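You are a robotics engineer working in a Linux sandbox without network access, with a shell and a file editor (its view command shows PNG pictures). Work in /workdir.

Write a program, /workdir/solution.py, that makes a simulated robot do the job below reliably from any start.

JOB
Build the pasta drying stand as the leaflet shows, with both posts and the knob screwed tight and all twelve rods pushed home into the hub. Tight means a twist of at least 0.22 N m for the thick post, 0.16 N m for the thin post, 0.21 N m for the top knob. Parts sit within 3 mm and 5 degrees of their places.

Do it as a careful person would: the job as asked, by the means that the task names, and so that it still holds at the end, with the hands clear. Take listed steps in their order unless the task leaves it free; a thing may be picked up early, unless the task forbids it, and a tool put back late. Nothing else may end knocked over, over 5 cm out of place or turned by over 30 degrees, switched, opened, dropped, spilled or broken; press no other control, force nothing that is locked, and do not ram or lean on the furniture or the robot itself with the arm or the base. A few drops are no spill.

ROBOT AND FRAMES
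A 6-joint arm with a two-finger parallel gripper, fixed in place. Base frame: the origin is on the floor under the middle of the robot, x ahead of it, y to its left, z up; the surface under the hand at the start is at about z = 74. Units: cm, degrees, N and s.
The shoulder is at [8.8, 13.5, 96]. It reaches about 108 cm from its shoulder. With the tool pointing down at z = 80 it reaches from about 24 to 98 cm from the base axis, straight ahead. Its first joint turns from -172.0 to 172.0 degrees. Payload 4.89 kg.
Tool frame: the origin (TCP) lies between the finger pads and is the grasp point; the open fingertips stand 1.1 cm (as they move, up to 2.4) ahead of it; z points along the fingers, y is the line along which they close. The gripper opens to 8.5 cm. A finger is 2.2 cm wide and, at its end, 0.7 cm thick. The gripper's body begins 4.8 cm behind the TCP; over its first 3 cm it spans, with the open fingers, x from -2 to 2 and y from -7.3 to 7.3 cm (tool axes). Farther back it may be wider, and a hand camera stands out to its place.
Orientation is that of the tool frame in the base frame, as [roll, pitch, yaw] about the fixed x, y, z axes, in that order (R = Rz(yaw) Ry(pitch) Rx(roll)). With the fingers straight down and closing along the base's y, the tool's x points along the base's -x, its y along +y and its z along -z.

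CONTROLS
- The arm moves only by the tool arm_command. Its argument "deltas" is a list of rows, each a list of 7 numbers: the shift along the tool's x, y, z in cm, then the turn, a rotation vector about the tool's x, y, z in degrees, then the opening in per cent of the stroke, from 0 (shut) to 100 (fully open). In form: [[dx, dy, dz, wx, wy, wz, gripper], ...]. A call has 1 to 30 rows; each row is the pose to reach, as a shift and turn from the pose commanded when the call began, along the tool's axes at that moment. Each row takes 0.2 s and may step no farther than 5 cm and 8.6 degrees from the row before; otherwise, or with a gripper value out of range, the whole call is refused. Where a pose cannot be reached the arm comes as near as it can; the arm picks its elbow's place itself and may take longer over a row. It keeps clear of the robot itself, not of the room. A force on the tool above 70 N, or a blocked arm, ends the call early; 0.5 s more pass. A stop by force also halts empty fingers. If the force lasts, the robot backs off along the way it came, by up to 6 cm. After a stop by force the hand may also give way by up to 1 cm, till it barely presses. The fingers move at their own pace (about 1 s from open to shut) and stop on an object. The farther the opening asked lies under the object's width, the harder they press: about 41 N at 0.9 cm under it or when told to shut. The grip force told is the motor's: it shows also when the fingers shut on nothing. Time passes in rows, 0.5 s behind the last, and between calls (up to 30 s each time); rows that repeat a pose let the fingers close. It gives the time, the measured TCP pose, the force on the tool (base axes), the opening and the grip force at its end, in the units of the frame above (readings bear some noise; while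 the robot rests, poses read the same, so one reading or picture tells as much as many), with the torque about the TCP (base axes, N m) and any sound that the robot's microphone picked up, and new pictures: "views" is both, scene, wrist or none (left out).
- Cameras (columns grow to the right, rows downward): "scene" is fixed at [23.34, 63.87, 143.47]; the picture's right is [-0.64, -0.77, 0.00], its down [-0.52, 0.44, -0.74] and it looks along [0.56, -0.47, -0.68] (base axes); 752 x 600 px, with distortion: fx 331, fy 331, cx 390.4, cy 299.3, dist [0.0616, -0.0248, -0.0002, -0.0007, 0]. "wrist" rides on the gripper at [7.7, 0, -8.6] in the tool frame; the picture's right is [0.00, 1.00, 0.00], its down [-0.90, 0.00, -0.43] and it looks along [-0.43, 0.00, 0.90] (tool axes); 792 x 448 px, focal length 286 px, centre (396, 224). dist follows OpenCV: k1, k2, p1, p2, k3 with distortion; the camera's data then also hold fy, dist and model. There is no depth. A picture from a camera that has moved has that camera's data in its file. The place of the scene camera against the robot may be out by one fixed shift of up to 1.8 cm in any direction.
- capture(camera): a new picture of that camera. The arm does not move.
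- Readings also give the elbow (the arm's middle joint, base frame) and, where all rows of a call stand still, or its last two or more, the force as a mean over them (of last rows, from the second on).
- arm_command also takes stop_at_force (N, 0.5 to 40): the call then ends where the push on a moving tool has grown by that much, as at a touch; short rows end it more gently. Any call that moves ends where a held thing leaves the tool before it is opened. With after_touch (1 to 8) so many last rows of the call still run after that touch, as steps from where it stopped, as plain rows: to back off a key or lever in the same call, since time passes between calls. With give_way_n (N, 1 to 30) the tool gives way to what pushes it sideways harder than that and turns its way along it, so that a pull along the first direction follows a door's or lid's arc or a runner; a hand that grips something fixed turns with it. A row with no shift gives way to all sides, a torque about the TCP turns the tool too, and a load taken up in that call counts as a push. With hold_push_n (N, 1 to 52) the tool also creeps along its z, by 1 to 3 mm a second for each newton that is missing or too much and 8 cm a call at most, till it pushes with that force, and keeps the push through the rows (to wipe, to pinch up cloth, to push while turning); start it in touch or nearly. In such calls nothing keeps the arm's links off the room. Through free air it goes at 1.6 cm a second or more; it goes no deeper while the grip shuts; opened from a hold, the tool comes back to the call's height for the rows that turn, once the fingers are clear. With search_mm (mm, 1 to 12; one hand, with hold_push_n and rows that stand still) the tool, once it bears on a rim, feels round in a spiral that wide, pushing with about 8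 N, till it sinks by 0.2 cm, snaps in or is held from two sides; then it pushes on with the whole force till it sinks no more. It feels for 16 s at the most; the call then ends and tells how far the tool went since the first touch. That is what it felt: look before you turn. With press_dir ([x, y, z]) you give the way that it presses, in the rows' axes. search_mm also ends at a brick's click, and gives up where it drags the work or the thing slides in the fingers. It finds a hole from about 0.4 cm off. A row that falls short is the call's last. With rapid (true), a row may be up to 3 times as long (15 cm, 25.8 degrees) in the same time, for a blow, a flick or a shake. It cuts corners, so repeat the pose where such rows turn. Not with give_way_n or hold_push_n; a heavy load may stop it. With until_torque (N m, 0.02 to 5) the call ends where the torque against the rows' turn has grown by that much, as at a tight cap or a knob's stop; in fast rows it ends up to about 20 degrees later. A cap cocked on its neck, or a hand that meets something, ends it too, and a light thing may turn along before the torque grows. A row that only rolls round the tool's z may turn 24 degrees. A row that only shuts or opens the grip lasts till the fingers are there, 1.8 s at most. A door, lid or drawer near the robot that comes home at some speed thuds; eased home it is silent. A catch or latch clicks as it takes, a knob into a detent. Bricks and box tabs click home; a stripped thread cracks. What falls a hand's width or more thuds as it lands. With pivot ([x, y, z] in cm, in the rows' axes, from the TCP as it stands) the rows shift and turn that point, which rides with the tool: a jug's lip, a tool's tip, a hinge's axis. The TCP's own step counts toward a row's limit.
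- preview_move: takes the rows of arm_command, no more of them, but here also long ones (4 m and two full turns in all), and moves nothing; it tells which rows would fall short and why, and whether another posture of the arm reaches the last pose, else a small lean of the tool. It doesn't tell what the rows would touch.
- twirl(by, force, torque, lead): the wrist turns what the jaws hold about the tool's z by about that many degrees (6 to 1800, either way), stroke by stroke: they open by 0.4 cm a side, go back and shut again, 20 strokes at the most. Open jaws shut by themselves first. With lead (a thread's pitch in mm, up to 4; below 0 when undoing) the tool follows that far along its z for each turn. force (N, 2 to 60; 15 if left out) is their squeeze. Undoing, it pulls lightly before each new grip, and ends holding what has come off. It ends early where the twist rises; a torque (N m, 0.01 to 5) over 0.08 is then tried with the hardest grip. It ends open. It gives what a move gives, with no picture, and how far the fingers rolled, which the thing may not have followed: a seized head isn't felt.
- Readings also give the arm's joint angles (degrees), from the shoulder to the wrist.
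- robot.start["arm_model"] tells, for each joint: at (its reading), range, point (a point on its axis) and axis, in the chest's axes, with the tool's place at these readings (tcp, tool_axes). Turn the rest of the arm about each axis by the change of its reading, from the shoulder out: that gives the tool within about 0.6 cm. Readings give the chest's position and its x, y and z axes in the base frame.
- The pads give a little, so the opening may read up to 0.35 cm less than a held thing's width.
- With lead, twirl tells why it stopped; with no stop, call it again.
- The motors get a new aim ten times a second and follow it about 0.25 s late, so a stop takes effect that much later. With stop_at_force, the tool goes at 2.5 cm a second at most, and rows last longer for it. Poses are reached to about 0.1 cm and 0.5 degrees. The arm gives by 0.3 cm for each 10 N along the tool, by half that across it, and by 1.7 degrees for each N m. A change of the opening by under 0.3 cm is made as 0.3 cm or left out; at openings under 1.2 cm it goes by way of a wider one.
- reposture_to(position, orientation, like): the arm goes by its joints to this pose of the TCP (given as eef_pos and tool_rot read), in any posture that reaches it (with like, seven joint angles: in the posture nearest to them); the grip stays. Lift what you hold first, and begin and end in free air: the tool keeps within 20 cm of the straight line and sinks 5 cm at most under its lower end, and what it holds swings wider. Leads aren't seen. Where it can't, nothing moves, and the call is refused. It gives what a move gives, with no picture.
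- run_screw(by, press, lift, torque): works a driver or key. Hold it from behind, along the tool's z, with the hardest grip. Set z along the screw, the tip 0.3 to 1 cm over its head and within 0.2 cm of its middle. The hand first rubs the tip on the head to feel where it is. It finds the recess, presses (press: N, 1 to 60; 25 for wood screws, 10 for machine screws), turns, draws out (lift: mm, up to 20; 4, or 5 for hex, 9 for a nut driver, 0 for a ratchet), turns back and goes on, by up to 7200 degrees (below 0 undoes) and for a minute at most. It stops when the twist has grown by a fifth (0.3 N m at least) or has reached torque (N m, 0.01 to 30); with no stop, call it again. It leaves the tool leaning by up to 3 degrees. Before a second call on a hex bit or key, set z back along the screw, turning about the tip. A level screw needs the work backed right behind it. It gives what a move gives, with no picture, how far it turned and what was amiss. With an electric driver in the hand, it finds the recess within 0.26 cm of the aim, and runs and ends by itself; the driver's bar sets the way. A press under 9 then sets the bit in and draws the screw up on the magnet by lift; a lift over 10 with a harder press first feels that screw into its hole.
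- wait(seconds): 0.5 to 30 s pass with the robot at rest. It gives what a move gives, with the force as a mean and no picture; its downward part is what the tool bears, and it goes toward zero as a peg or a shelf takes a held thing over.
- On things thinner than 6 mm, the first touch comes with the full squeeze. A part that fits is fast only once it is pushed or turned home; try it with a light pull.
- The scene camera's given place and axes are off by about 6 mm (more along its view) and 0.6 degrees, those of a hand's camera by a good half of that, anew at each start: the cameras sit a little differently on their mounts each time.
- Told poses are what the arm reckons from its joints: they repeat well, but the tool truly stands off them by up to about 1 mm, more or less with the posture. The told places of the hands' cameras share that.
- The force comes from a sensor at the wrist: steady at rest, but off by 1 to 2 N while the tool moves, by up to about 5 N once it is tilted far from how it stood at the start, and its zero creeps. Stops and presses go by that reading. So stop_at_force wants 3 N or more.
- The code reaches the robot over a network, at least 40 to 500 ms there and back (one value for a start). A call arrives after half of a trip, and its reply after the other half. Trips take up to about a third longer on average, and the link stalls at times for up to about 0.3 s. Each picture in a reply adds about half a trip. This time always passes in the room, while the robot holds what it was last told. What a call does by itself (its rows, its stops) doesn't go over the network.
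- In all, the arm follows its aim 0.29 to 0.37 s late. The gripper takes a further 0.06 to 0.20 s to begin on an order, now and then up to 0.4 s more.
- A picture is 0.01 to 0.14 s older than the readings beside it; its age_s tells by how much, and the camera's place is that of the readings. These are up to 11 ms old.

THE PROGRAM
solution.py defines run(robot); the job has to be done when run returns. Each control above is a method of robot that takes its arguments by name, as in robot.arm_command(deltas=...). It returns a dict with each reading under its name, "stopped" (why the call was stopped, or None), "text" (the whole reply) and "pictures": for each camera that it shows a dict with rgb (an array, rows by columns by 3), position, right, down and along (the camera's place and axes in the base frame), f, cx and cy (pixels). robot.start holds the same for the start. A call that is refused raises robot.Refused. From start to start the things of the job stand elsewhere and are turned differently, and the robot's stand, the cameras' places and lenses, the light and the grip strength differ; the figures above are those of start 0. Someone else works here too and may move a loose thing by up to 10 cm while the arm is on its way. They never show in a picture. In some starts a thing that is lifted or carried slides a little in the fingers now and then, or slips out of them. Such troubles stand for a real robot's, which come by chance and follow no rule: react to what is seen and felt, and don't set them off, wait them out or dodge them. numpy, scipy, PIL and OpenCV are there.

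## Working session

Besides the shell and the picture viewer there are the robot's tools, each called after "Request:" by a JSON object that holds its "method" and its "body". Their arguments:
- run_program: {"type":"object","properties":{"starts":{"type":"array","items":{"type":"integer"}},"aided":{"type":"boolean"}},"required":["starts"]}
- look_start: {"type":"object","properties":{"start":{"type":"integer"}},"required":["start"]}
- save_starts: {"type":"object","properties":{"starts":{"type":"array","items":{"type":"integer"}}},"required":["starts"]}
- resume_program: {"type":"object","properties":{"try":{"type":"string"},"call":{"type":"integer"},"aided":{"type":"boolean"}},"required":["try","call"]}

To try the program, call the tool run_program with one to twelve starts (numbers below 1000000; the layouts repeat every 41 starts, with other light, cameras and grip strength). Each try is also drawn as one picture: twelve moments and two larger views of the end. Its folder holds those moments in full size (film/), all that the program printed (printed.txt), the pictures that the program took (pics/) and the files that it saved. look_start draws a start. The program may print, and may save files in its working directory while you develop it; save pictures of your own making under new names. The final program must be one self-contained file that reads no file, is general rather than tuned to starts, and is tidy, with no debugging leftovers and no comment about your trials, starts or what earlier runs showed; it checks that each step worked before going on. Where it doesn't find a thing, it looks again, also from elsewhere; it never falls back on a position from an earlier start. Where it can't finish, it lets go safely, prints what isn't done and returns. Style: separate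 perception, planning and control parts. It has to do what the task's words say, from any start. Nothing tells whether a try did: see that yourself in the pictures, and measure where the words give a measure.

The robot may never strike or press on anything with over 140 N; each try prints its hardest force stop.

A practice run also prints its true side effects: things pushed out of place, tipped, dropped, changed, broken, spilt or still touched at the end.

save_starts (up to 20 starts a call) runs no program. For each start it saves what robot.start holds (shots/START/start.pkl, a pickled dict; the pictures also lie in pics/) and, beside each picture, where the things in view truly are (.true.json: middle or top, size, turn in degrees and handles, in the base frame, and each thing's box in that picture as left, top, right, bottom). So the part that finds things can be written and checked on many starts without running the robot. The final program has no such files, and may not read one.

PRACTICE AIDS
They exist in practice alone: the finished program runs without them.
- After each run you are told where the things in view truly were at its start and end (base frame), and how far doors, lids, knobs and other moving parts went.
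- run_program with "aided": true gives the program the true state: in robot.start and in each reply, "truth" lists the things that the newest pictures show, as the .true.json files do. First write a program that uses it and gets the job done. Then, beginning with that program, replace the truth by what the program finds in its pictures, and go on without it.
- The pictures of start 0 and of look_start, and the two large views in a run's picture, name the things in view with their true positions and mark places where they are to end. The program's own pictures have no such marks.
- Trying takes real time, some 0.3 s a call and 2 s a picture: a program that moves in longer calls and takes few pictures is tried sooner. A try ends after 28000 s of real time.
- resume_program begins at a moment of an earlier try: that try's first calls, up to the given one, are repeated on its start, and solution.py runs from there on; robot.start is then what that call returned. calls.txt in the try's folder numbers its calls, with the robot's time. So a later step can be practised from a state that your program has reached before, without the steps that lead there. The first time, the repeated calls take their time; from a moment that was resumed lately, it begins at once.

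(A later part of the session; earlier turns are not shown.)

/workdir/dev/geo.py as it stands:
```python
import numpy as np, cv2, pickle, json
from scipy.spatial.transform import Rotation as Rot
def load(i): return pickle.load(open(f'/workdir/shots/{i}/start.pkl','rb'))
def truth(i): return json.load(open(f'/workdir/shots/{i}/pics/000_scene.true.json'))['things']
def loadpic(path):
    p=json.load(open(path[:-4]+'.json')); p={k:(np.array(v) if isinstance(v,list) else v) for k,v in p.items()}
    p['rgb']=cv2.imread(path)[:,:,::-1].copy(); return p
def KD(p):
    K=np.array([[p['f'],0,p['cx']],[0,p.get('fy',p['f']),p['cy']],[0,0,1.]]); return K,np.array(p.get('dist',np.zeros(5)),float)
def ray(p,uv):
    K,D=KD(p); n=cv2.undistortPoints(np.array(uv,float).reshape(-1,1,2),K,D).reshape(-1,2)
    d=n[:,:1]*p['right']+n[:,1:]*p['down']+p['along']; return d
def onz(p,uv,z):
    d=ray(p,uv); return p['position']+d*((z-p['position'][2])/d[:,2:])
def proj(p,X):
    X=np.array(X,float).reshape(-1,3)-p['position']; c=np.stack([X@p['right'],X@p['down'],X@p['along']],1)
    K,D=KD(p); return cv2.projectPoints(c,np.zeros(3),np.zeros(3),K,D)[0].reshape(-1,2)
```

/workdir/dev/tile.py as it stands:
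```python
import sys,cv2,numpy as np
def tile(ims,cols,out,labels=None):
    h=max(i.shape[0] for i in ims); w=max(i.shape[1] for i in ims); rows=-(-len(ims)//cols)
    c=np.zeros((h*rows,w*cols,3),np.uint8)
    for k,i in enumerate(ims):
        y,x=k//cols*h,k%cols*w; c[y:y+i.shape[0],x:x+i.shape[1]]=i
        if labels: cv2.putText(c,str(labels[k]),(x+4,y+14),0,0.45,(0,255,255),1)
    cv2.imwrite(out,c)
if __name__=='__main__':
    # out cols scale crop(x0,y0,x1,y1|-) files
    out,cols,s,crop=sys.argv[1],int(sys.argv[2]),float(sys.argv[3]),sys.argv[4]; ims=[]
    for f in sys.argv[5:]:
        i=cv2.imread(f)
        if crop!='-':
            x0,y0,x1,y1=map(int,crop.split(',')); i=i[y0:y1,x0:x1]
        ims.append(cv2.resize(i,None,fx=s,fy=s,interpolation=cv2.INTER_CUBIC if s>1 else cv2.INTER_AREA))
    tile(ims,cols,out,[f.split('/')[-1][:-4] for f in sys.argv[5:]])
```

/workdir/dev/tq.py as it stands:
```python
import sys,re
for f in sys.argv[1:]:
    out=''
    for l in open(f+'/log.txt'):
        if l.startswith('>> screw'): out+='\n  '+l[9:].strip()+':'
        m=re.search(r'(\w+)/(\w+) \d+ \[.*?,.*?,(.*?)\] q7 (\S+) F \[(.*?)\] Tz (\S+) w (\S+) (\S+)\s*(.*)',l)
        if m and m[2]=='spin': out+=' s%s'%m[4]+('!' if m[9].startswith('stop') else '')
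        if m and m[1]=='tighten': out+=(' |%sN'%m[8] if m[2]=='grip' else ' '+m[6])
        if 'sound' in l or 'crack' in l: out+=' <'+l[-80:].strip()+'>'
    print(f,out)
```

```bash
cd /workdir; cat src/50_job.py; cat dev/hook.py; cat dev/lib.py
```

```text
# =============================================================================
# Job
# =============================================================================

ATTEMPTS = 5
IN_FINGERS = np.array([1, 0.03, 1, 0.3, 10, 0.3])
IN_PINCH = np.array([1, 0.3, 1, 3, 10, 5])
ON_STUD = np.array([0.1, 0.1, 1, 0.3, 0.3, 0.3])


class Stuck(Exception):
    """The job cannot be finished."""


class Scene:
    """What is known of the table and the things on it."""

    def __init__(self):
        self.fixed = [Solid(upright(BASE_AXIS + Z * 50), np.array([13, 13, 50]), True)]
        self.rests = []
        self.table = None
        self.loose = []
        self.foot = None
        self.built = [FOOT]
        self.phase = None
        self.filled = []

    def set_table(self, table):
        self.table = table
        deep, wide = np.array(TABLE_SIZE) / 2
        self.fixed.append(box(table, (deep, deep + 50), (-wide - 100, wide + 100), (-TABLE, 150)))

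    def add(self, thing):
        self.loose.append(thing)
        if thing.part is ROD and abs(thing.centre[2] - TABLE - REST_HEIGHT) < 0.3:
            cradle = upright(thing.centre, azimuth(thing.axis))
            self.rests.append(box(cradle, (-5.6, 5.6), (-2.7, 2.7), (-REST_HEIGHT, 0.1)))

    def forget(self, thing):
        self.loose = [other for other in self.loose if other is not thing]

    def all(self, part):
        return [thing for thing in self.loose if thing.part is part]

    def mounted(self, part):
        return Thing(part, flat(self.foot) + Z * level(part), Z)

    def rod_in(self, hole):
        out = heading(self.phase + hole * 360 / RODS)
        return Thing(ROD, self.mounted(HUB).at(HOLE_HEIGHT) + out * HOLE_BOTTOM, out)

    def stand(self):
        return [self.mounted(part) for part in self.built] + [self.rod_in(hole) for hole in self.filled]

    def solids(self, but=None, rests=True):
        things = [thing for thing in self.loose if thing is not but] + (self.stand() if self.foot is not None else [])
        return self.fixed + self.rests * rests + [solid for thing in things for solid in thing.solids()]

    def screens(self):
        """The tall things that can hide a part."""
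        return self.fixed + [solid for thing in self.stand()[2:] for solid in thing.solids()]

    def area(self, near=None, reach=80.0):
        """Points on the table top, all over it or near a place."""
        points = grid(self.table.p if near is None else near, reach, 0.5)
        return points[np.all(abs(self.table.local(points)[:, :2]) < np.array(TABLE_SIZE) / 2 + 1, axis=1)]


@dataclass
class Load:
    """A part in the hand, in the tool frame, as it was taken up and as it is now."""
    grasp: Grasp
    taken: Thing
    seemed: Thing        # how the camera alone placed it then
    now: Thing


class Builder:
    def __init__(self, robot):
        self.camera = Camera()
        self.arm = Arm(robot, self.camera)
        self.scene = Scene()
        self.load = None

    # ---- getting about ------------------------------------------------------

    def go(self, goal, opening=None):
        """Takes the hand, and what it holds, to a pose by a free way."""
        arm, scene = self.arm, self.scene
        held = self.load and self.load.now
        wide = arm.width if held else max(arm.opening, opening or 0)
        top = box(scene.table, (-100, 100), (-100, 100), (-10, 0)) if scene.table else None
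        corners = route(arm.pose, goal, wide, scene.solids() + [top] * bool(top), held)
        if corners is None:
            raise Mishap("there is no free way")
        arm.opening = arm.opening if opening is None else opening
        arm.travel(corners, 3.5 if held else 4.5)
        if norm(arm.pose.p - goal.p) > 1.5:
            raise Mishap("the arm fell short")

    def look_from(self, poses, most):
        """Pictures from some of the poses, skipping those that can't be reached."""
        views = []
        for pose in poses:
            try:
                self.go(pose, None if self.load else STROKE)
            except Mishap:
                continue
            views.append(self.arm.look())
            if len(views) == most:
                break
        return views

    def look_at(self, target, distance, most, leans=(0, 15, 30), apart=70):
        """Pictures of a place from different sides."""
        poses = []
        for pose in viewpoints(target, distance, leans, self.scene.solids(), STROKE, self.load and self.load.now):
            if all(angle(flat(pose.R[:, 0]), flat(other.R[:, 0])) > apart for other in poses):
                poses.append(pose)
        return self.look_from(poses, most)

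    # ---- finding things -----------------------------------------------------

    def survey(self):
        arm, scene = self.arm, self.scene
        arm.travel([Pose(flat(arm.pose.p) + Z * max(arm.pose.p[2], TABLE + 40), arm.pose.R)])
        views, foot = [], None
        for side, radius in product((0, -40, 40, -80, 80), (55, 78)):
            views += self.look_from([overview(azimuth(arm.robot.start["eef_pos"] - BASE_AXIS) + side, radius)], 1)
            foot = self.find_foot(views, grid(arm.pose.p, 75, 1.0))
            if foot:
                break
        else:
            raise Stuck("the marble foot was not found")
        self.camera.tint = np.median([view.table[1:] for view in views], axis=0)
        bearing = azimuth(foot.base - BASE_AXIS)
        views += self.look_from([overview(bearing + side, 55) for side in (30, 0, -30)], 3)
        scene.set_table(find_table(views, foot.base))
        bearing = azimuth(scene.table.p - BASE_AXIS)
        views += self.look_from([overview(bearing + side, 78) for side in (-37, -14, 11, 33)], 4)
        leaflet = find_leaflet(views, scene.area()[::4])
        if leaflet is None:
            raise Stuck("the leaflet was not found")
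        scene.fixed += leaflet_solids(leaflet)
        close = self.look_at(foot.at(FOOT.length), 30, 3)
        for some in (close, close + views):
            foot, = calibrate(self.camera, some, [foot], scene.fixed)
        scene.foot = foot.base
        views += close
        for part in (*STACK[1:], ROD):
            for thing in find_parts(views, part, scene.area(), scene.fixed, RODS if part is ROD else 1):
                scene.add(thing)
        return views

    def find_foot(self, views, area):
        for guess in candidates(views, FOOT, area, FOOT.length / 2, False, most=3):
            foot, support = fit(views[-1:], guess, ON_TABLE, reach=1.5)
            if support > 0.5:
                return foot
        return None

    def seek(self, part, near=None):
        """Looks for a part that isn't where it was, first near a place, then all over the table."""
        scene = self.scene
        bearing = azimuth(scene.table.p - BASE_AXIS)
        rounds = [(lambda: self.look_at(flat(near) + Z * TABLE, 38, 2), near, 25)] * (near is not None)
        rounds += [(lambda sides=sides, radius=radius:
                    self.look_from([overview(bearing + side, radius) for side in sides], 4), None, 80)
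                   for sides, radius in (((35, 0, -30, -55), 50), ((-45, -15, 10, 35), 78))]
        rounds.append((lambda: self.look_at(scene.foot, 32, 4, leans=(35, 20)), scene.foot, 30))
        views = []
        for look, middle, reach in rounds:
            views += look()
            known = scene.all(part)
            for thing in find_parts(views, part, scene.area(middle, reach), scene.screens(), len(known) + 1):
                if all(other.solids()[0].distance(thing.centre) > 0.7 for other in known):
                    scene.add(thing)
                    return thing
        raise Stuck(f"the {part.name} was not found")

    def check_stand(self, view):
        """Makes sure that the stand is still where it was."""
        scene = self.scene
        things = scene.stand()[1:] + ([self.load.now.moved(view.tool)] if self.load else [])
        solids = scene.fixed + [solid for thing in things for solid in thing.solids()]
        foot = scene.mounted(FOOT)
        if len(find_edges(view, foot, 0.1, solids).points) < 25:
            return
        seen, support = fit([view], foot, ON_TABLE, solids, reach=0.6)
        if support > 0.35 and seen.apart(foot) < 0.35:
            return
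        views = self.look_at(foot.centre, 42, 2)
        seen = self.find_foot(views, grid(foot.base, 15, 0.5))
        if seen is None:
            raise Mishap("the stand is out of sight")
        scene.foot = fit(views, seen, ON_TABLE)[0].base
        if scene.phase is not None:
            self.measure_holes()
        raise Mishap("the stand has been moved")

    # ---- taking and holding -------------------------------------------------

    def plan(self, thing, target, lead):
        scene = self.scene
        return plan_transfer(thing, target, lead, scene.solids(thing, thing.part is not ROD), scene.solids(thing))

    def resight(self, thing, view):
        """Measures a loose thing anew. Gives None, and forgets it, if it has gone."""
        scene = self.scene
        seen, support = fit([view], thing, ON_TABLE, scene.screens())
        scene.forget(thing)
        if support < 0.55:
            return None
        if seen.lying and seen.part.stud:
            seen = right_way_round([view], seen)
        scene.loose.append(seen)
        return seen

    def pick(self, thing, target, lead):
        """Takes a thing so that it can reach its target; gives the tool's orientation for there."""
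        arm, scene = self.arm, self.scene
        for _ in range(ATTEMPTS):
            plan = self.plan(thing, target, lead)
            if plan is None:
                raise Stuck(f"the {thing.part.name} is out of reach")
            _, grasp, placing = plan
            self.go(backed_off(grasp.pose, STANDOFF), grasp.opening)
            seen = self.resight(thing, arm.look())
            if seen and seen.apart(thing) < 0.8:
                break
            thing = seen or self.seek(thing.part, thing.centre)
        else:
            raise Mishap(f"the {thing.part.name} does not stay put")
        grasp = grasp.carried_to(seen if seen.axis @ grasp.thing.axis > 0 else seen.reversed())
        arm.travel([backed_off(grasp.pose, STANDOFF - 2)])
        arm.feel([(backed_off(grasp.pose, 1), 0.5), (grasp.pose, 0.25)], 5)
        there, support = fit([arm.look()], grasp.thing, ON_TABLE, reach=0.5)
        scene.forget(seen)
        if norm(arm.pose.p - grasp.pose.p) > 0.4 or support < 0.4 or there.apart(grasp.thing) > 0.6:
            arm.travel([backed_off(grasp.pose, STANDOFF)])
            self.seek(thing.part, thing.centre)
            raise Mishap(f"the {thing.part.name} is not between the fingers")
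        arm.grip(0)
        view = arm.look()
        seemed = self.in_hand(view, grasp.thing.moved(view.tool.inverse()))[0]
        taken = seemed if thing.part is DISH else fit([view], there, ON_TABLE, reach=0.4)[0].moved(view.tool.inverse())
        self.load = Load(grasp, taken, seemed, taken)
        self.check_grip()
        arm.travel([arm.pose.shifted(Z * 2.5)], 1.5)
        return placing.R

    def check_grip(self):
        if not -0.45 < self.arm.width - self.load.grasp.width < 0.4 or self.arm.width < 0.2:
            raise Mishap(f"the {self.load.now.part.name} is not in the hand")

    @staticmethod
    def in_hand(view, guess):
        """Fits a held part, given and returned in the tool frame."""
        slack = IN_PINCH if guess.part is DISH else IN_FINGERS
        thing, support = fit([view], guess.moved(view.tool), slack, frame=backed_off(view.tool, -1.3), reach=0.6)
        return thing.moved(view.tool.inverse()), support

    def check_load(self, view):
        """Measures how the held part has slid in the fingers."""
        load = self.load
        self.check_grip()
        seems, support = self.in_hand(view, load.seemed)
        if seems.apart(load.seemed) > 0.15 or support < 0.6:
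            slides = [load.seemed.moved(Pose(Z * 1.3, np.eye(3)) @ small_motion(np.array([x, 0, z, 0, tip, 0]))
                                        @ Pose(-Z * 1.3, np.eye(3))).moved(view.tool)
                      for x, z, tip in product(np.arange(-2, 2.1, 0.25), np.arange(-1, 2.1, 0.25), range(-30, 31, 5))]
            scores = likeness([view], load.now.part, np.array([t.centre for t in slides]), np.array([t.axis for t in slides]))
            other = self.in_hand(view, slides[scores.argmax()].moved(view.tool.inverse()))
            seems, support = max((seems, support + 0.05), other, key=lambda f: f[1])
        if support < 0.4:
            raise Mishap(f"the {load.now.part.name} cannot be made out in the hand")
        if seems.apart(load.seemed) < 0.15:
            load.now = load.taken
        else:
            load.now = Thing(seems.part, seems.base + load.taken.base - load.seemed.base,
                             unit(seems.axis + load.taken.axis - load.seemed.axis))

    def bringing(self, target, turns):
        """The tool pose, near the given orientation, that has the held part at a target."""
        held = self.load.now
        R = swing(turns @ held.axis, target.axis) @ turns
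        return Pose(target.base - R @ held.base, R)

    def release(self, back=STANDOFF):
        arm = self.arm
        arm.grip(self.load.grasp.opening)
        self.load = None
        arm.travel([backed_off(arm.pose, back)], 2)

    # ---- the steps ----------------------------------------------------------

    def put_on(self, part):
        """Takes a part and lowers it over the stud on top of the stand."""
        arm, scene = self.arm, self.scene
        stud = max(level(below) + below.stud for below in scene.built)
        lead = Z * (stud + HOVER - level(part))
        if not self.load:
            thing = (scene.all(part) or [self.seek(part)])[0]
            self.turns = self.pick(thing, scene.mounted(part), lead)
        target = scene.mounted(part)
        self.go(self.bringing(target, self.turns).shifted(lead))
        view = arm.look()
        self.check_load(view)
        self.check_stand(view)
        seated = self.bringing(target, self.turns)
        arm.travel([seated.shifted(lead - Z * 0.5)], 1)
        thread = 0.75 if part.twist else 0.0

        def height():
            return arm.pose.world(self.load.now.base)[2]

        arm.feel([(seated.shifted(lead - Z * (HOVER + 0.4)), 0.2)], 4)
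        if height() > stud - 0.3:
            arm.search(-Z, 6)
            if height() > stud - 0.3:
                arm.travel([arm.pose.shifted(Z * 2)], 1)
                raise Mishap(f"the {part.name} did not find the stud")
        above = Pose(flat(arm.pose.p) + Z * seated.p[2], seated.R)
        legs = [(above.shifted(Z * (thread + 0.4)), 0.4)] * int(height() > level(part) + thread + 0.6)
        arm.feel(legs + [(above.shifted(-Z * 0.4), 0.15)], 4)
        self.check_grip()
        self.release(5 if part.twist else STANDOFF)
        scene.built.append(part)

    def screw(self, part):
        """Runs a threaded part down, then tightens it with the pads' slip as a torque limit."""
        arm = self.arm
        width, drop = 2 * part.radius, {THICK: 0.3, THIN: -1.6, KNOB: 0.8}[part]
        place = self.scene.mounted(part).at(part.length - drop + 0.5)
        start = Pose(place, rolled(place, -Z, np.array(-160.0)))
        self.go(start.shifted(Z * (3.5 if part is not THIN else 6.5)), width + 1.4)
        arm.feel([(start, 0.5)], 5)
        turned = 0
        while turned < 360 * 12:
            arm.grip(width - 0.35)
            if abs(arm.width - width) > 0.5:
                raise Mishap(f"the {part.name} is not on its stud")
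            before = arm.roll
            resists = arm.spin(160 - before, 0.6 * part.twist)
            turned += arm.roll - before
            here = place - Z * min(PITCH * turned / 360, 0.5)
            arm.grip(width + 1.0)
            if resists:
                arm.roll_to(-60, here)
                if self.tighten(part):
                    arm.grip(width + 1.4)
                    arm.travel([arm.pose.shifted(Z * (4 if part is not THIN else 7))], 2)
                    return
                arm.grip(width + 1.0)
            arm.roll_to(-160, here)
        raise Stuck(f"the {part.name} does not get tight")

    def tighten(self, part):
        arm, width = self.arm, 2 * part.radius
        for squeeze in (0.35, 0.7, 1.2):
            arm.grip(width - squeeze)
            arm.wrench(8)
            torque = np.median([arm.wrench(4) for _ in range(3)])
            if torque > 1.45 * part.twist or torque < 0.3 * part.twist:
                break
        return torque > 1.1 * part.twist

    def measure_holes(self):
        scene = self.scene
        views = self.look_at(scene.mounted(HUB).centre, 22, 2, leans=(30, 40), apart=30)
        above = [solid for thing in scene.stand()[len(STACK) - 2:] for solid in thing.solids()]
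        hub, support = fit(views, scene.mounted(HUB), ON_TABLE, above, reach=0.5)
        phase = hole_phase(views, hub, above)
        if phase is None or support < 0.4:
            raise Mishap("the hub's holes cannot be made out")
        scene.foot = flat(hub.base) + Z * TABLE
        scene.phase = phase if scene.phase is None else scene.phase + wrap(RODS * (phase - scene.phase)) / RODS

    def next_rod_and_hole(self):
        """The rod nearest the stand, and the hole next in the row that leaves the others most room."""
        scene = self.scene
        rods = sorted(scene.all(ROD) or [self.seek(ROD)], key=lambda rod: norm(rod.centre - scene.foot))
        holes = [min(scene.filled) - 1, max(scene.filled) + 1] if scene.filled else range(RODS)

        def crowding(hole):
            return sum(np.exp(-norm(flat(scene.rod_in(hole).at(ROD.length) - rod.centre)) / 5) for rod in rods)

        for rod, hole in product(rods, sorted(holes, key=crowding)):
            target = scene.rod_in(hole)
            if self.plan(rod, target, target.axis * (HUB.radius - HOLE_BOTTOM + HOVER)):
                return rod, hole
        raise Stuck("no rod can be brought to the next hole")

    def insert_rod(self):
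        arm, scene = self.arm, self.scene
        depth = HUB.radius - HOLE_BOTTOM
        if not self.load:
            rod, self.hole = self.next_rod_and_hole()
            target = scene.rod_in(self.hole)
            self.turns = self.pick(rod, target, target.axis * (depth + HOVER))
        target = scene.rod_in(self.hole)
        out = target.axis
        self.go(self.bringing(target, self.turns).shifted(out * (depth + HOVER)))
        view = arm.look()
        self.check_load(view)
        self.check_stand(view)
        home = self.bringing(target, self.turns)
        arm.travel([home.shifted(out * (depth + 0.5))], 1)
        arm.feel([(home.shifted(out * (depth - 0.4)), 0.12), (home.shifted(out * 0.35), 0.3),
                  (home.shifted(-out * 0.4), 0.06)], 3.5)
        left = (arm.pose.p - home.p) @ out
        if left > 0.3:
            arm.travel([home.shifted(out * (depth + HOVER))], 1)
            raise Mishap("the rod did not go into its hole")
        self.check_grip()
        self.release(4)
        scene.filled.append(self.hole)

    def persist(self, step, *arguments):
        """Runs a step, and again after a mishap."""
        for _ in range(ATTEMPTS):
            try:
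                return step(*arguments)
            except Mishap as mishap:
                print(f"Trying again: {mishap}.")
                self.recover()
        raise Stuck("a step failed again and again")

    def recover(self):
        if self.load and self.arm.width < self.load.grasp.width - 0.45 or self.load and self.arm.width < 0.2:
            part, where = self.load.now.part, self.arm.pose.p
            self.load = None
            self.arm.travel([self.arm.pose.shifted(Z * 2)])
            self.seek(part, where)

    def build(self):
        self.survey()
        for part in STACK[1:]:
            self.persist(self.put_on, part)
            if part.twist:
                self.persist(self.screw, part)
        self.persist(self.measure_holes)
        while len(self.scene.filled) < RODS:
            self.persist(self.insert_rod)
        self.look_at(self.scene.mounted(HUB).centre, 36, 1)


def run(robot):
    builder = Builder(robot)
    try:
        builder.build()
    except (Stuck, Mishap, robot.Refused) as trouble:
        print(f"Not finished: {trouble}.")


# ---- development instrumentation
import pickle, time, traceback
def _f(v): return np.array2string(np.asarray(v,float),precision=2,suppress_small=True,separator=',').replace(' ','')
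_LOG=open('log.txt','w'); _N=[0]; _T={}
def _log(*a): print(*a,file=_LOG,flush=True)
_send=Arm.send
def _s(self,rows,**o):
    r=_send(self,rows,**o); l=self.reply; _N[0]+=1
    extra=[x for x in l['text'].split('\n') if x.split(':')[0] not in('clock','eef_pos','tool_rot','force','torque','grip_width','grasp_force','joint angles','elbow','chest position','chest axes',"joints allow a turn about the tool's z of",'mean force','stopped','truth') and x]
    who=[f.name for f in traceback.extract_stack()[-6:-1] if f.name not in('follow','w','_s','persist')]
    _log(' c%d t%.0f'%(_N[0],l['clock']),'/'.join(who[-2:]),len(rows),_f(l['eef_pos']),'q7 %.0f'%l['joint angles'][6],'F',_f(l['force']),'Tz',l['torque'][2],'w',l['grip_width'],l['grasp_force'],(l['stopped'] or '')[:90],str(extra)[:260] if extra else '')
    return r
Arm.send=_s
_look=Arm.look; _V=[]
def _l(self):
    v=_look(self); _V.append((self.reply['clock'],v.told.p,v.told.R,v.tool.p,v.tool.R,self.width)); _log(' look',len(_V)-1); return v
Arm.look=_l
_fit=fit
def fit(views,thing,slack,solids=(),frame=None,reach=0.8):
    t,s=_fit(views,thing,slack,solids,frame,reach); who=traceback.extract_stack()[-2].name
    if who not in('<listcomp>','<genexpr>','find_parts'): _log('  fit',who,thing.part.name,_f(t.centre),'d',_f(t.centre-thing.centre),'ang %.1f sup %.2f'%(angle(t.axis,thing.axis),s))
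    return t,s
def _wrap(name):
    f=getattr(Builder,name)
    def w(self,*a,**k):
        _log('>>',name,*[getattr(x,'name',None) or getattr(getattr(x,'part',None),'name','') for x in a]); t0=time.process_time()
        try: r=f(self,*a,**k)
        except (Mishap,Stuck) as e: _log('!!',name,e); raise
        if name=='survey':
            s=self.scene; _log('cal',_f(self.camera.error),'foot',_f(s.foot),'cpu %.0f'%(time.process_time()-t0)); [_log('   ',t.part.name,_f(t.centre),_f(t.axis)) for t in s.loose if t.part is not ROD]; _log('    rods',len(s.all(ROD)))
            pickle.dump(dict(foot=s.foot,table=(s.table.p,s.table.R),fixed=[(x.pose.p,x.pose.R,x.half,x.round) for x in s.fixed],loose=[(t.part.name,t.base,t.axis) for t in s.loose],error=self.camera.error,tint=self.camera.tint),open('scene.pkl','wb'))
            if _STOP=='survey': raise Stuck('dev stop %d'%len(s.loose))
        if name=='check_load': _log('  load',_f(self.load.now.base),_f(self.load.now.axis),'slid %.2f'%self.load.now.apart(self.load.taken))
        if name=='measure_holes': _log('  phase %.2f'%self.scene.phase,_f(self.scene.foot))
        return r
    setattr(Builder,name,w)
for _n in ('survey','seek','pick','put_on','screw','tighten','measure_holes','insert_rod','recover','check_load'): _wrap(_n)
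_run=run
def run(robot):
    try: _run(robot)
    except Exception: _log(traceback.format_exc()); print(traceback.format_exc()[-600:])
    pickle.dump(_V,open('views.pkl','wb')); _log('cpu',time.process_time())
import glob,json,pickle,sys,time,os
sys.path.insert(0,'/workdir/dev')
for _f in sorted(glob.glob('/workdir/src/[0-9]*.py')): exec(compile(open(_f).read(),_f,'exec'))
from geo import loadpic
from tile import tile
np.set_printoptions(precision=2,suppress=True,linewidth=160)
_a=unit(np.array([-0.4323,0,0.9018])); CAMT=Pose(np.array([7.7,0,-8.6]),np.stack([Y,np.cross(_a,Y),_a],1))
def mkview(f,cam,w=8.5):
    p=loadpic(f); told=Pose(p['position'],np.column_stack([p[k] for k in('right','down','along')]))
    v=View(p,told@CAMT.inverse(),w,cam); v.rgb=p['rgb']; return v
def draw(v,things,solids=(),box_=None,s=1,reach=0.15):
    im=cv2.resize(v.rgb[...,::-1],None,fx=s,fy=s,interpolation=cv2.INTER_CUBIC)
    for t in things:
        e=find_edges(v,t,reach,solids); near=(abs(e.offsets)<np.maximum(1.2,0.09*norm(e.slopes,axis=1)))&(e.weights>0.25)
        for u,k in zip(v.project(e.points),near):
            x,y=((u+.5)*s).astype(int); im[y:y+1+(s>1),x:x+1+(s>1)]=(0,255,0) if k else (255,0,255)
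    if box_ is not None:
        x0,y0,x1,y1=[int(c*s) for c in box_]; im=im[max(y0,0):y1,max(x0,0):x1]
    return im
def crop(v,t,half=100,s=2,things=None,solids=()):
    c=np.clip(v.project(t.centre),half,v.size-half); return draw(v,things or [t],solids,(*(c-half),*(c+half)),s)
```

```bash
cd /workdir; ls runs/021_start3 runs/021_start3/pics | head -80; cat runs/021_start3/printed.txt; grep -n -A60 ">> measure_holes" runs/021_start3/log.txt | cut -c1-220
```

```text
runs/021_start3:
calls.txt
film
film.png
log.txt
pics
printed.txt
scene.pkl
solution.py
views.pkl

runs/021_start3/pics:
000_scene.json
000_scene.png
000_wrist.json
000_wrist.png
003_wrist.json
003_wrist.png
006_wrist.json
006_wrist.png
008_wrist.json
008_wrist.png
011_wrist.json
011_wrist.png
013_wrist.json
013_wrist.png
016_wrist.json
016_wrist.png
018_wrist.json
018_wrist.png
021_wrist.json
021_wrist.png
024_wrist.json
024_wrist.png
026_wrist.json
026_wrist.png
029_wrist.json
029_wrist.png
032_wrist.json
032_wrist.png
036_wrist.json
036_wrist.png
038_wrist.json
038_wrist.png
042_wrist.json
042_wrist.png
051_wrist.json
051_wrist.png
055_wrist.json
055_wrist.png
057_wrist.json
057_wrist.png
061_wrist.json
061_wrist.png
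111_wrist.json
111_wrist.png
114_wrist.json
114_wrist.png
116_wrist.json
116_wrist.png
120_wrist.json
120_wrist.png
167_wrist.json
167_wrist.png
170_wrist.json
170_wrist.png
172_wrist.json
172_wrist.png
175_wrist.json
175_wrist.png
183_wrist.json
183_wrist.png
186_wrist.json
186_wrist.png
189_wrist.json
189_wrist.png
192_wrist.json
192_wrist.png
200_wrist.json
200_wrist.png
Trying again: the rod did not go into its hole.
Trying again: the stand is out of sight.
Trying again: the stand is out of sight.
Trying again: the stand is out of sight.
Trying again: the stand is out of sight.
Trying again: the stand is out of sight.
Not finished: a step failed again and again.
299:>> measure_holes
300- c189 t491 go/travel 6 [60.6,-25.34,106.55] q7 -14 F [-2.5,0.6,0.9] Tz 0.07 w 8.48 0.0  
301- look 35
302- c190 t493 go/travel 7 [60.43,-28.91,106.53] q7 -63 F [-1.5,0.3,-1.1] Tz 0.0 w 8.48 0.1  
303- look 36
304-  fit measure_holes rod hub [65.3,-27.59,95.3] d [-0.08,-0.06,0.] ang 0.0 sup 0.80
305-  phase 13.72 [65.3,-27.59,74.]
306->> insert_rod
307->> pick drying rod drying rod 
308- c191 t497 go/travel 14 [47.2,-39.89,86.5] q7 12 F [-0.5,0.2,-0.1] Tz 0.02 w 2.2 0.1  
309- look 37
310-  fit resight drying rod [46.82,-38.81,76.09] d [0.05,-0.11,-0.] ang 0.1 sup 0.96
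311- c192 t499 pick/travel 2 [47.3,-39.96,84.45] q7 12 F [-0.5,1.,0.3] Tz 0.03 w 2.2 0.0  
312- c193 t503 pick/feel 16 [47.24,-40.01,77.5] q7 12 F [-1.5,0.3,0.1] Tz 0.01 w 2.2 0.1  
313- look 38
314-  fit pick drying rod [46.85,-38.79,76.09] d [0.03,0.02,0.] ang 0.1 sup 0.95
315- c194 t505 pick/grip 2 [47.24,-40.01,77.49] q7 12 F [-1.3,0.4,0.] Tz 0.02 w 0.96 24.6  
316- look 39
317-  fit in_hand drying rod [46.78,-38.82,76.12] d [-0.04,-0.02,0.03] ang 0.9 sup 0.85
318-  fit pick drying rod [46.77,-38.82,76.09] d [-0.08,-0.03,0.] ang 0.0 sup 0.85
319- c195 t506 pick/travel 3 [47.24,-39.98,80.09] q7 12 F [0.,0.2,0.4] Tz 0.01 w 0.96 23.6  
320- c196 t514 go/travel 30 [77.09,-31.2,96.75] q7 163 F [-0.5,1.1,-0.2] Tz 0.0 w 0.96 24.0  
321- look 40
322->> check_load 
323-  fit in_hand drying rod [78.21,-31.55,95.36] d [-0.1,0.02,-0.02] ang 0.2 sup 0.83
324-  load [-6.21,-0.02,1.42] [1.,0.,-0.] slid 0.00
325-  fit check_stand marble foot [65.29,-27.54,75.1] d [-0.01,0.05,-0.] ang 0.0 sup 0.52
326- c197 t515 insert_rod/travel 2 [76.48,-30.78,96.72] q7 162 F [0.3,1.1,0.4] Tz 0.03 w 0.96 23.6  
327- c198 t517 insert_rod/feel 27 [75.85,-30.68,96.7] q7 162 F [-0.8,0.8,0.1] Tz 0.01 w 0.96 23.5 stopped in row 9: the force on the tool changed by as much as was asked; the commanded pos ["stopped in row 9: the force o
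328- c199 t519 insert_rod/travel 3 [77.15,-31.09,96.68] q7 163 F [-1.3,1.1,-0.1] Tz 0.02 w 0.96 23.7  
329-!! insert_rod the rod did not go into its hole
330->> recover
331->> insert_rod
332- c200 t520 go/travel 2 [77.15,-31.1,96.68] q7 163 F [-0.5,0.5,-0.2] Tz 0.01 w 0.96 24.1  
333- look 41
334->> check_load 
335-  fit in_hand drying rod [78.27,-31.42,95.3] d [-0.1,0.03,-0.01] ang 0.4 sup 0.83
336-  load [-6.21,-0.02,1.42] [1.,0.,-0.] slid 0.00
337-  fit check_stand marble foot [65.29,-27.51,75.1] d [-0.01,0.09,-0.] ang 0.0 sup 0.54
338- c201 t521 insert_rod/travel 2 [76.44,-30.86,96.68] q7 162 F [0.,0.3,0.1] Tz 0.0 w 0.96 23.8  
339- c202 t526 insert_rod/feel 27 [73.94,-30.05,96.73] q7 162 F [1.2,0.3,0.3] Tz 0.05 w 0.96 23.8 stopped in row 22: the force on the tool changed by as much as was asked; the commanded po ["stopped in row 22: the force 
340- c203 t528 release/grip 2 [73.94,-30.05,96.73] q7 162 F [0.3,0.8,0.7] Tz 0.03 w 2.24 0.0  
341- c204 t530 release/travel 3 [73.91,-30.07,100.78] q7 162 F [-0.3,0.3,0.2] Tz 0.0 w 2.24 0.1  
342->> insert_rod
343->> pick drying rod drying rod 
344- c205 t537 go/travel 28 [44.15,-41.06,86.59] q7 8 F [0.3,0.2,0.4] Tz 0.01 w 2.24 0.0  
345- look 42
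346-  fit resight drying rod [43.82,-39.9,76.09] d [0.04,-0.03,-0.] ang 0.2 sup 0.97
347- c206 t538 pick/travel 2 [44.23,-40.96,84.5] q7 9 F [0.5,0.8,0.5] Tz 0.04 w 2.24 0.0  
348- c207 t542 pick/feel 17 [44.23,-41.08,77.5] q7 8 F [-0.6,0.3,0.6] Tz 0.02 w 2.24 0.1  
349- look 43
350-  fit pick drying rod [43.84,-39.93,76.09] d [0.02,-0.03,0.] ang 0.0 sup 0.93
351- c208 t544 pick/grip 2 [44.24,-41.09,77.49] q7 8 F [-0.5,0.2,0.1] Tz 0.03 w 0.96 23.9  
352- look 44
353-  fit in_hand drying rod [43.82,-39.96,76.13] d [-0.,-0.06,0.05] ang 0.7 sup 0.84
354-  fit pick drying rod [43.81,-39.95,76.09] d [-0.03,-0.02,-0.] ang 0.2 sup 0.83
355- c209 t546 pick/travel 3 [44.21,-41.06,79.98] q7 8 F [-0.2,0.2,0.1] Tz 0.0 w 0.96 23.8  
356- c210 t553 go/travel 30 [74.32,-41.64,98.76] q7 -167 F [0.6,0.6,1.5] Tz 0.01 w 0.96 23.9  
357- c211 t554 go/travel 3 [74.15,-36.32,96.74] q7 -167 F [0.1,0.1,0.6] Tz 0.02 w 0.96 24.0  
358- look 45
359->> check_load 
```

View /workdir/start0/pics/000_scene.png

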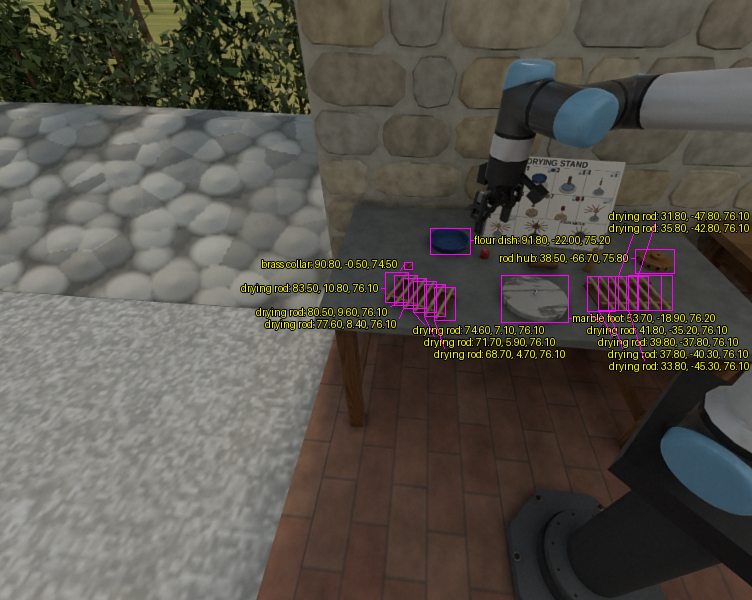

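```bash
cd /workdir; sed -n 355,400p runs/021_start3/log.txt | cut -c1-200; ls runs/021_start3/pics/*wrist.png | cat -n | sed -n 36,52p; cat dev/tile.py; cat dev/geo.py
```

```text
 c209 t546 pick/travel 3 [44.21,-41.06,79.98] q7 8 F [-0.2,0.2,0.1] Tz 0.0 w 0.96 23.8  
 c210 t553 go/travel 30 [74.32,-41.64,98.76] q7 -167 F [0.6,0.6,1.5] Tz 0.01 w 0.96 23.9  
 c211 t554 go/travel 3 [74.15,-36.32,96.74] q7 -167 F [0.1,0.1,0.6] Tz 0.02 w 0.96 24.0  
 look 45
>> check_load 
  fit in_hand drying rod [74.63,-37.41,95.41] d [-0.1,0.03,-0.02] ang 0.7 sup 0.88
  fit in_hand drying rod [75.25,-38.,95.57] d [0.15,0.34,1.5] ang 15.9 sup 0.83
  load [-6.38,0.04,1.34] [1.,0.,0.01] slid 0.16
  fit check_stand marble foot [65.29,-27.5,75.1] d [-0.01,0.1,0.] ang 0.0 sup 0.26
 c212 t561 go/travel 28 [60.88,-25.54,106.38] q7 -13 F [-0.5,0.6,0.3] Tz 0.01 w 0.96 23.7  
 look 46
 c213 t565 go/travel 12 [62.52,-31.6,106.41] q7 -96 F [-0.6,0.2,-0.2] Tz 0.01 w 0.96 23.7  
 look 47
!! insert_rod the stand is out of sight
>> recover
>> insert_rod
 c214 t569 go/travel 17 [74.21,-36.28,96.69] q7 -167 F [0.,0.8,1.7] Tz 0.02 w 0.96 24.4  
 look 48
>> check_load 
  fit in_hand drying rod [74.74,-37.4,95.36] d [-0.07,0.02,-0.05] ang 0.7 sup 0.88
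  fit in_hand drying rod [74.64,-37.32,95.3] d [-0.85,1.3,1.18] ang 29.6 sup 0.88
  load [-6.34,0.02,1.36] [1.,0.,0.01] slid 0.16
  fit check_stand marble foot [65.27,-27.5,75.1] d [-0.03,0.09,0.] ang 0.0 sup 0.25
 c215 t576 go/travel 28 [60.89,-25.58,106.5] q7 -13 F [0.3,0.3,0.3] Tz 0.03 w 0.96 23.9  
 look 49
 c216 t580 go/travel 12 [62.48,-31.59,106.37] q7 -96 F [-0.1,0.7,0.] Tz 0.01 w 0.96 23.5  
 look 50
!! insert_rod the stand is out of sight
>> recover
>> insert_rod
 c217 t585 go/travel 18 [74.27,-36.26,96.64] q7 -167 F [-0.3,0.7,1.1] Tz 0.05 w 0.96 23.6  
 look 51
>> check_load 
  fit in_hand drying rod [74.77,-37.33,95.31] d [-0.1,0.05,-0.03] ang 0.6 sup 0.87
  fit in_hand drying rod [75.51,-38.03,95.5] d [0.18,0.42,1.68] ang 25.3 sup 0.81
  load [-6.39,0.02,1.35] [1.,0.,0.01] slid 0.16
  fit check_stand marble foot [65.34,-27.51,75.1] d [0.04,0.08,0.] ang 0.0 sup 0.27
 c218 t592 go/travel 28 [60.91,-25.54,106.5] q7 -13 F [0.,0.7,0.1] Tz 0.02 w 0.96 24.3  
 look 52
 c219 t595 go/travel 12 [62.48,-31.57,106.35] q7 -96 F [0.,0.9,0.] Tz 0.01 w 0.96 23.9  
 look 53
!! insert_rod the stand is out of sight
>> recover
>> insert_rod
 c220 t600 go/travel 18 [74.27,-36.37,96.77] q7 -167 F [0.1,1.3,1.] Tz 0.05 w 0.96 23.9  
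 look 54
    36	runs/021_start3/pics/208_wrist.png
    37	runs/021_start3/pics/262_wrist.png
    38	runs/021_start3/pics/264_wrist.png
    39	runs/021_start3/pics/266_wrist.png
    40	runs/021_start3/pics/270_wrist.png
    41	runs/021_start3/pics/272_wrist.png
    42	runs/021_start3/pics/275_wrist.png
    43	runs/021_start3/pics/280_wrist.png
    44	runs/021_start3/pics/287_wrist.png
    45	runs/021_start3/pics/290_wrist.png
    46	runs/021_start3/pics/292_wrist.png
    47	runs/021_start3/pics/296_wrist.png
    48	runs/021_start3/pics/299_wrist.png
    49	runs/021_start3/pics/301_wrist.png
    50	runs/021_start3/pics/303_wrist.png
    51	runs/021_start3/pics/305_wrist.png
    52	runs/021_start3/pics/307_wrist.png
import sys,cv2,numpy as np
def tile(ims,cols,out,labels=None):
    h=max(i.shape[0] for i in ims); w=max(i.shape[1] for i in ims); rows=-(-len(ims)//cols)
    c=np.zeros((h*rows,w*cols,3),np.uint8)
    for k,i in enumerate(ims):
        y,x=k//cols*h,k%cols*w; c[y:y+i.shape[0],x:x+i.shape[1]]=i
        if labels: cv2.putText(c,str(labels[k]),(x+4,y+14),0,0.45,(0,255,255),1)
    cv2.imwrite(out,c)
if __name__=='__main__':
    # out cols scale crop(x0,y0,x1,y1|-) files
    out,cols,s,crop=sys.argv[1],int(sys.argv[2]),float(sys.argv[3]),sys.argv[4]; ims=[]
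    for f in sys.argv[5:]:
        i=cv2.imread(f)
        if crop!='-':
            x0,y0,x1,y1=map(int,crop.split(',')); i=i[y0:y1,x0:x1]
        ims.append(cv2.resize(i,None,fx=s,fy=s,interpolation=cv2.INTER_CUBIC if s>1 else cv2.INTER_AREA))
    tile(ims,cols,out,[f.split('/')[-1][:-4] for f in sys.argv[5:]])
import numpy as np, cv2, pickle, json
from scipy.spatial.transform import Rotation as Rot
def load(i): return pickle.load(open(f'/workdir/shots/{i}/start.pkl','rb'))
def truth(i): return json.load(open(f'/workdir/shots/{i}/pics/000_scene.true.json'))['things']
def loadpic(path):
    p=json.load(open(path[:-4]+'.json')); p={k:(np.array(v) if isinstance(v,list) else v) for k,v in p.items()}
    p['rgb']=cv2.imread(path)[:,:,::-1].copy(); return p
def KD(p):
    K=np.array([[p['f'],0,p['cx']],[0,p.get('fy',p['f']),p['cy']],[0,0,1.]]); return K,np.array(p.get('dist',np.zeros(5)),float)
def ray(p,uv):
    K,D=KD(p); n=cv2.undistortPoints(np.array(uv,float).reshape(-1,1,2),K,D).reshape(-1,2)
    d=n[:,:1]*p['right']+n[:,1:]*p['down']+p['along']; return d
def onz(p,uv,z):
    d=ray(p,uv); return p['position']+d*((z-p['position'][2])/d[:,2:])
def proj(p,X):
    X=np.array(X,float).reshape(-1,3)-p['position']; c=np.stack([X@p['right'],X@p['down'],X@p['along']],1)
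    K,D=KD(p); return cv2.projectPoints(c,np.zeros(3),np.zeros(3),K,D)[0].reshape(-1,2)
```

```bash
cd /workdir; P=runs/021_start3/pics; python3 dev/tile.py /tmp/a.png 2 1 - $P/262_wrist.png $P/272_wrist.png $P/275_wrist.png $P/296_wrist.png $P/299_wrist.png $P/301_wrist.png
```

```text
(no output)
```

View /tmp/a.png

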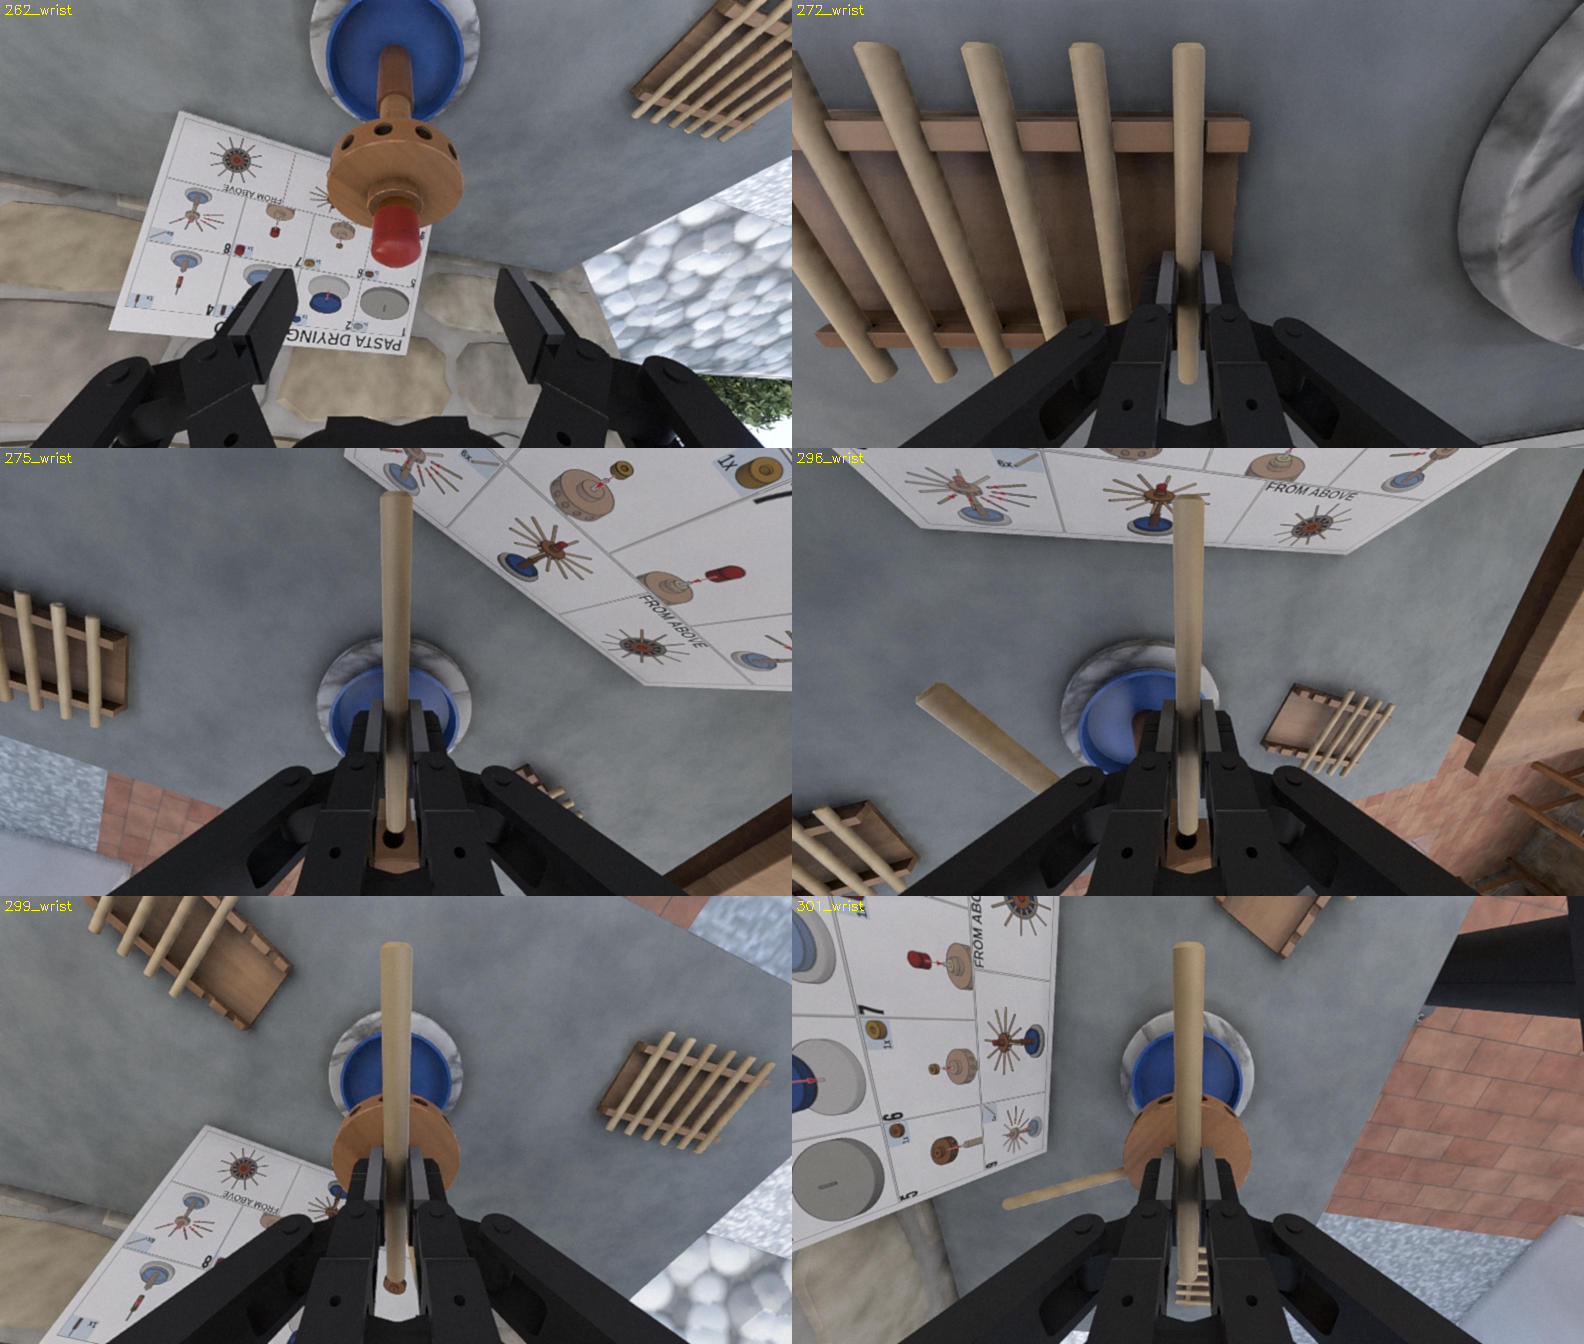

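```bash
cd /workdir; python3 dev/tq.py runs/021_start0 runs/021_start3; grep -n -B12 -A22 ">> tighten thick" runs/021_start0/log.txt | cut -c1-170 | head -70
```

```text
runs/021_start0 
  thick post: s160 s160 s160 s160 s21! |18.3N 0.19 0.23 0.11 0.23 |23.8N 0.4 0.29 0.27 0.21 |39.9N 0.58 0.67 0.52 0.43
  thin post: s160 s160 s160 s160 s-5! |17.9N 0.19 0.19 0.24 0.16 |23.5N 0.19 0.25 0.26 0.22
  top knob: s160 s160 s160 s160 s160 s160 s86! |18.4N 0.08 0.12 0.12 0.09 |23.5N 0.08 0.07 0.05 0.04 s-148! |17.7N 0.03 0.09 0.11 0.11 |24.0N 0.19 0.18 0.16 0.19 |39.8N 0.29 0.31 0.36 0.41
runs/021_start3 
  thick post: s160 s160 s160 s160 s13! |18.5N 0.38 0.34 0.27 0.23 |23.7N 0.5 0.41 0.37 0.29
  thin post: s159 s160 s160 s160 s-10! |18.4N 0.07 0.15 0.19 0.28 |23.2N 0.31 0.39 0.3 0.22
  top knob: s160 s160 s160 s160 s160 s160 s87! |18.9N 0.31 0.31 0.25 0.21 |19.0N 0.29 0.38 0.34 0.29
105- c47 t174 screw/grip 2 [53.7,-19.01,85.62] q7 -160 F [-2.5,-2.,-0.2] Tz 0.02 w 3.57 18.2  
106- c48 t179 screw/spin 15 [53.69,-18.97,85.49] q7 160 F [-0.5,-0.1,0.5] Tz 0.0 w 3.57 17.7  
107- c49 t180 screw/grip 2 [53.69,-18.97,85.49] q7 160 F [-0.2,0.4,0.4] Tz 0.01 w 4.55 0.1  
108- c50 t185 screw/roll_to 16 [53.84,-18.93,85.44] q7 -160 F [0.3,0.3,0.5] Tz 0.01 w 4.55 0.1  
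109- c51 t186 screw/grip 2 [53.72,-19.03,85.5] q7 -160 F [-2.2,-1.8,0.5] Tz 0.01 w 3.57 18.7  
110- c52 t191 screw/spin 15 [53.75,-18.98,85.35] q7 160 F [-1.3,0.6,0.2] Tz 0.04 w 3.57 18.4  
111- c53 t193 screw/grip 2 [53.75,-18.98,85.36] q7 160 F [0.1,0.4,0.] Tz 0.0 w 4.55 0.0  
112- c54 t197 screw/roll_to 16 [53.86,-18.97,85.36] q7 -160 F [0.1,0.1,-0.4] Tz 0.01 w 4.55 0.0  
113- c55 t199 screw/grip 2 [53.73,-19.05,85.36] q7 -160 F [-2.2,-2.,0.6] Tz 0.02 w 3.6 18.0  
114- c56 t202 screw/spin 15 [53.73,-19.05,85.29] q7 21 F [1.9,-4.2,0.6] Tz -0.03 w 3.57 18.3 stopped in row 11: the torque grew by the amount asked; the commanded pose is
115- c57 t204 screw/grip 2 [53.73,-19.05,85.29] q7 21 F [-0.2,-0.1,0.8] Tz 0.0 w 4.55 0.1  
116- c58 t206 screw/roll_to 6 [53.72,-18.84,85.3] q7 -60 F [0.,0.2,0.4] Tz 0.01 w 4.55 0.0  
117:>> tighten thick post
118- c59 t208 tighten/grip 2 [53.74,-18.89,85.33] q7 -60 F [2.5,-1.9,0.] Tz 0.03 w 3.6 18.3  
119- c60 t210 tighten/wrench 4 [53.75,-18.92,85.33] q7 -52 F [2.3,-2.6,0.6] Tz 0.19 w 3.6 18.7  
120- c61 t211 tighten/wrench 2 [53.72,-18.93,85.33] q7 -48 F [1.5,-2.1,0.2] Tz 0.23 w 3.6 18.1  
121- c62 t212 tighten/wrench 2 [53.75,-18.93,85.33] q7 -44 F [3.2,-2.9,0.] Tz 0.11 w 3.57 17.5  
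122- c63 t213 tighten/wrench 2 [53.72,-18.94,85.34] q7 -40 F [0.8,-4.6,0.2] Tz 0.23 w 3.57 17.1  
123- c64 t215 tighten/grip 2 [53.71,-18.94,85.34] q7 -40 F [-0.1,-4.2,0.4] Tz 0.19 w 3.57 23.8  
124- c65 t216 tighten/wrench 4 [53.72,-18.95,85.34] q7 -32 F [1.1,-3.6,0.8] Tz 0.4 w 3.57 23.6  
125- c66 t218 tighten/wrench 2 [53.75,-18.96,85.34] q7 -28 F [2.8,-3.,0.6] Tz 0.29 w 3.6 24.7  
126- c67 t219 tighten/wrench 2 [53.73,-18.96,85.34] q7 -24 F [1.9,-2.4,0.6] Tz 0.27 w 3.6 23.9  
127- c68 t220 tighten/wrench 2 [53.66,-18.94,85.33] q7 -20 F [0.2,-4.8,0.3] Tz 0.21 w 3.57 23.8  
128- c69 t221 tighten/grip 2 [53.66,-18.95,85.33] q7 -20 F [-0.4,-3.2,0.2] Tz 0.12 w 3.57 39.9  
129- c70 t223 tighten/wrench 4 [53.69,-18.96,85.33] q7 -13 F [-0.8,-4.,0.5] Tz 0.58 w 3.57 40.1  
130- c71 t224 tighten/wrench 2 [53.64,-18.94,85.33] q7 -9 F [0.1,-4.6,0.6] Tz 0.67 w 3.57 40.2  
131- c72 t226 tighten/wrench 2 [53.71,-18.98,85.33] q7 -5 F [0.2,-4.9,0.8] Tz 0.52 w 3.6 40.2  
132- c73 t227 tighten/wrench 2 [53.67,-18.96,85.33] q7 -1 F [-0.2,-4.8,0.6] Tz 0.43 w 3.6 39.8  
133- c74 t229 screw/grip 2 [53.66,-18.97,85.33] q7 -1 F [-0.4,0.6,0.5] Tz 0.01 w 5.04 0.1  
134- c75 t230 screw/travel 3 [53.72,-18.84,89.31] q7 0 F [0.2,-0.3,0.3] Tz 0.0 w 5.04 0.0  
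135->> put_on thin post
136->> pick thin post thin post 
137- c76 t234 go/travel 10 [50.46,-46.04,93.07] q7 2 F [0.6,0.8,0.4] Tz 0.0 w 4.55 0.1  
138- look 21
139-  fit resight thin post [50.56,-45.92,78.25] d [-0.03,0.06,-0.] ang 0.0 sup 0.80
```

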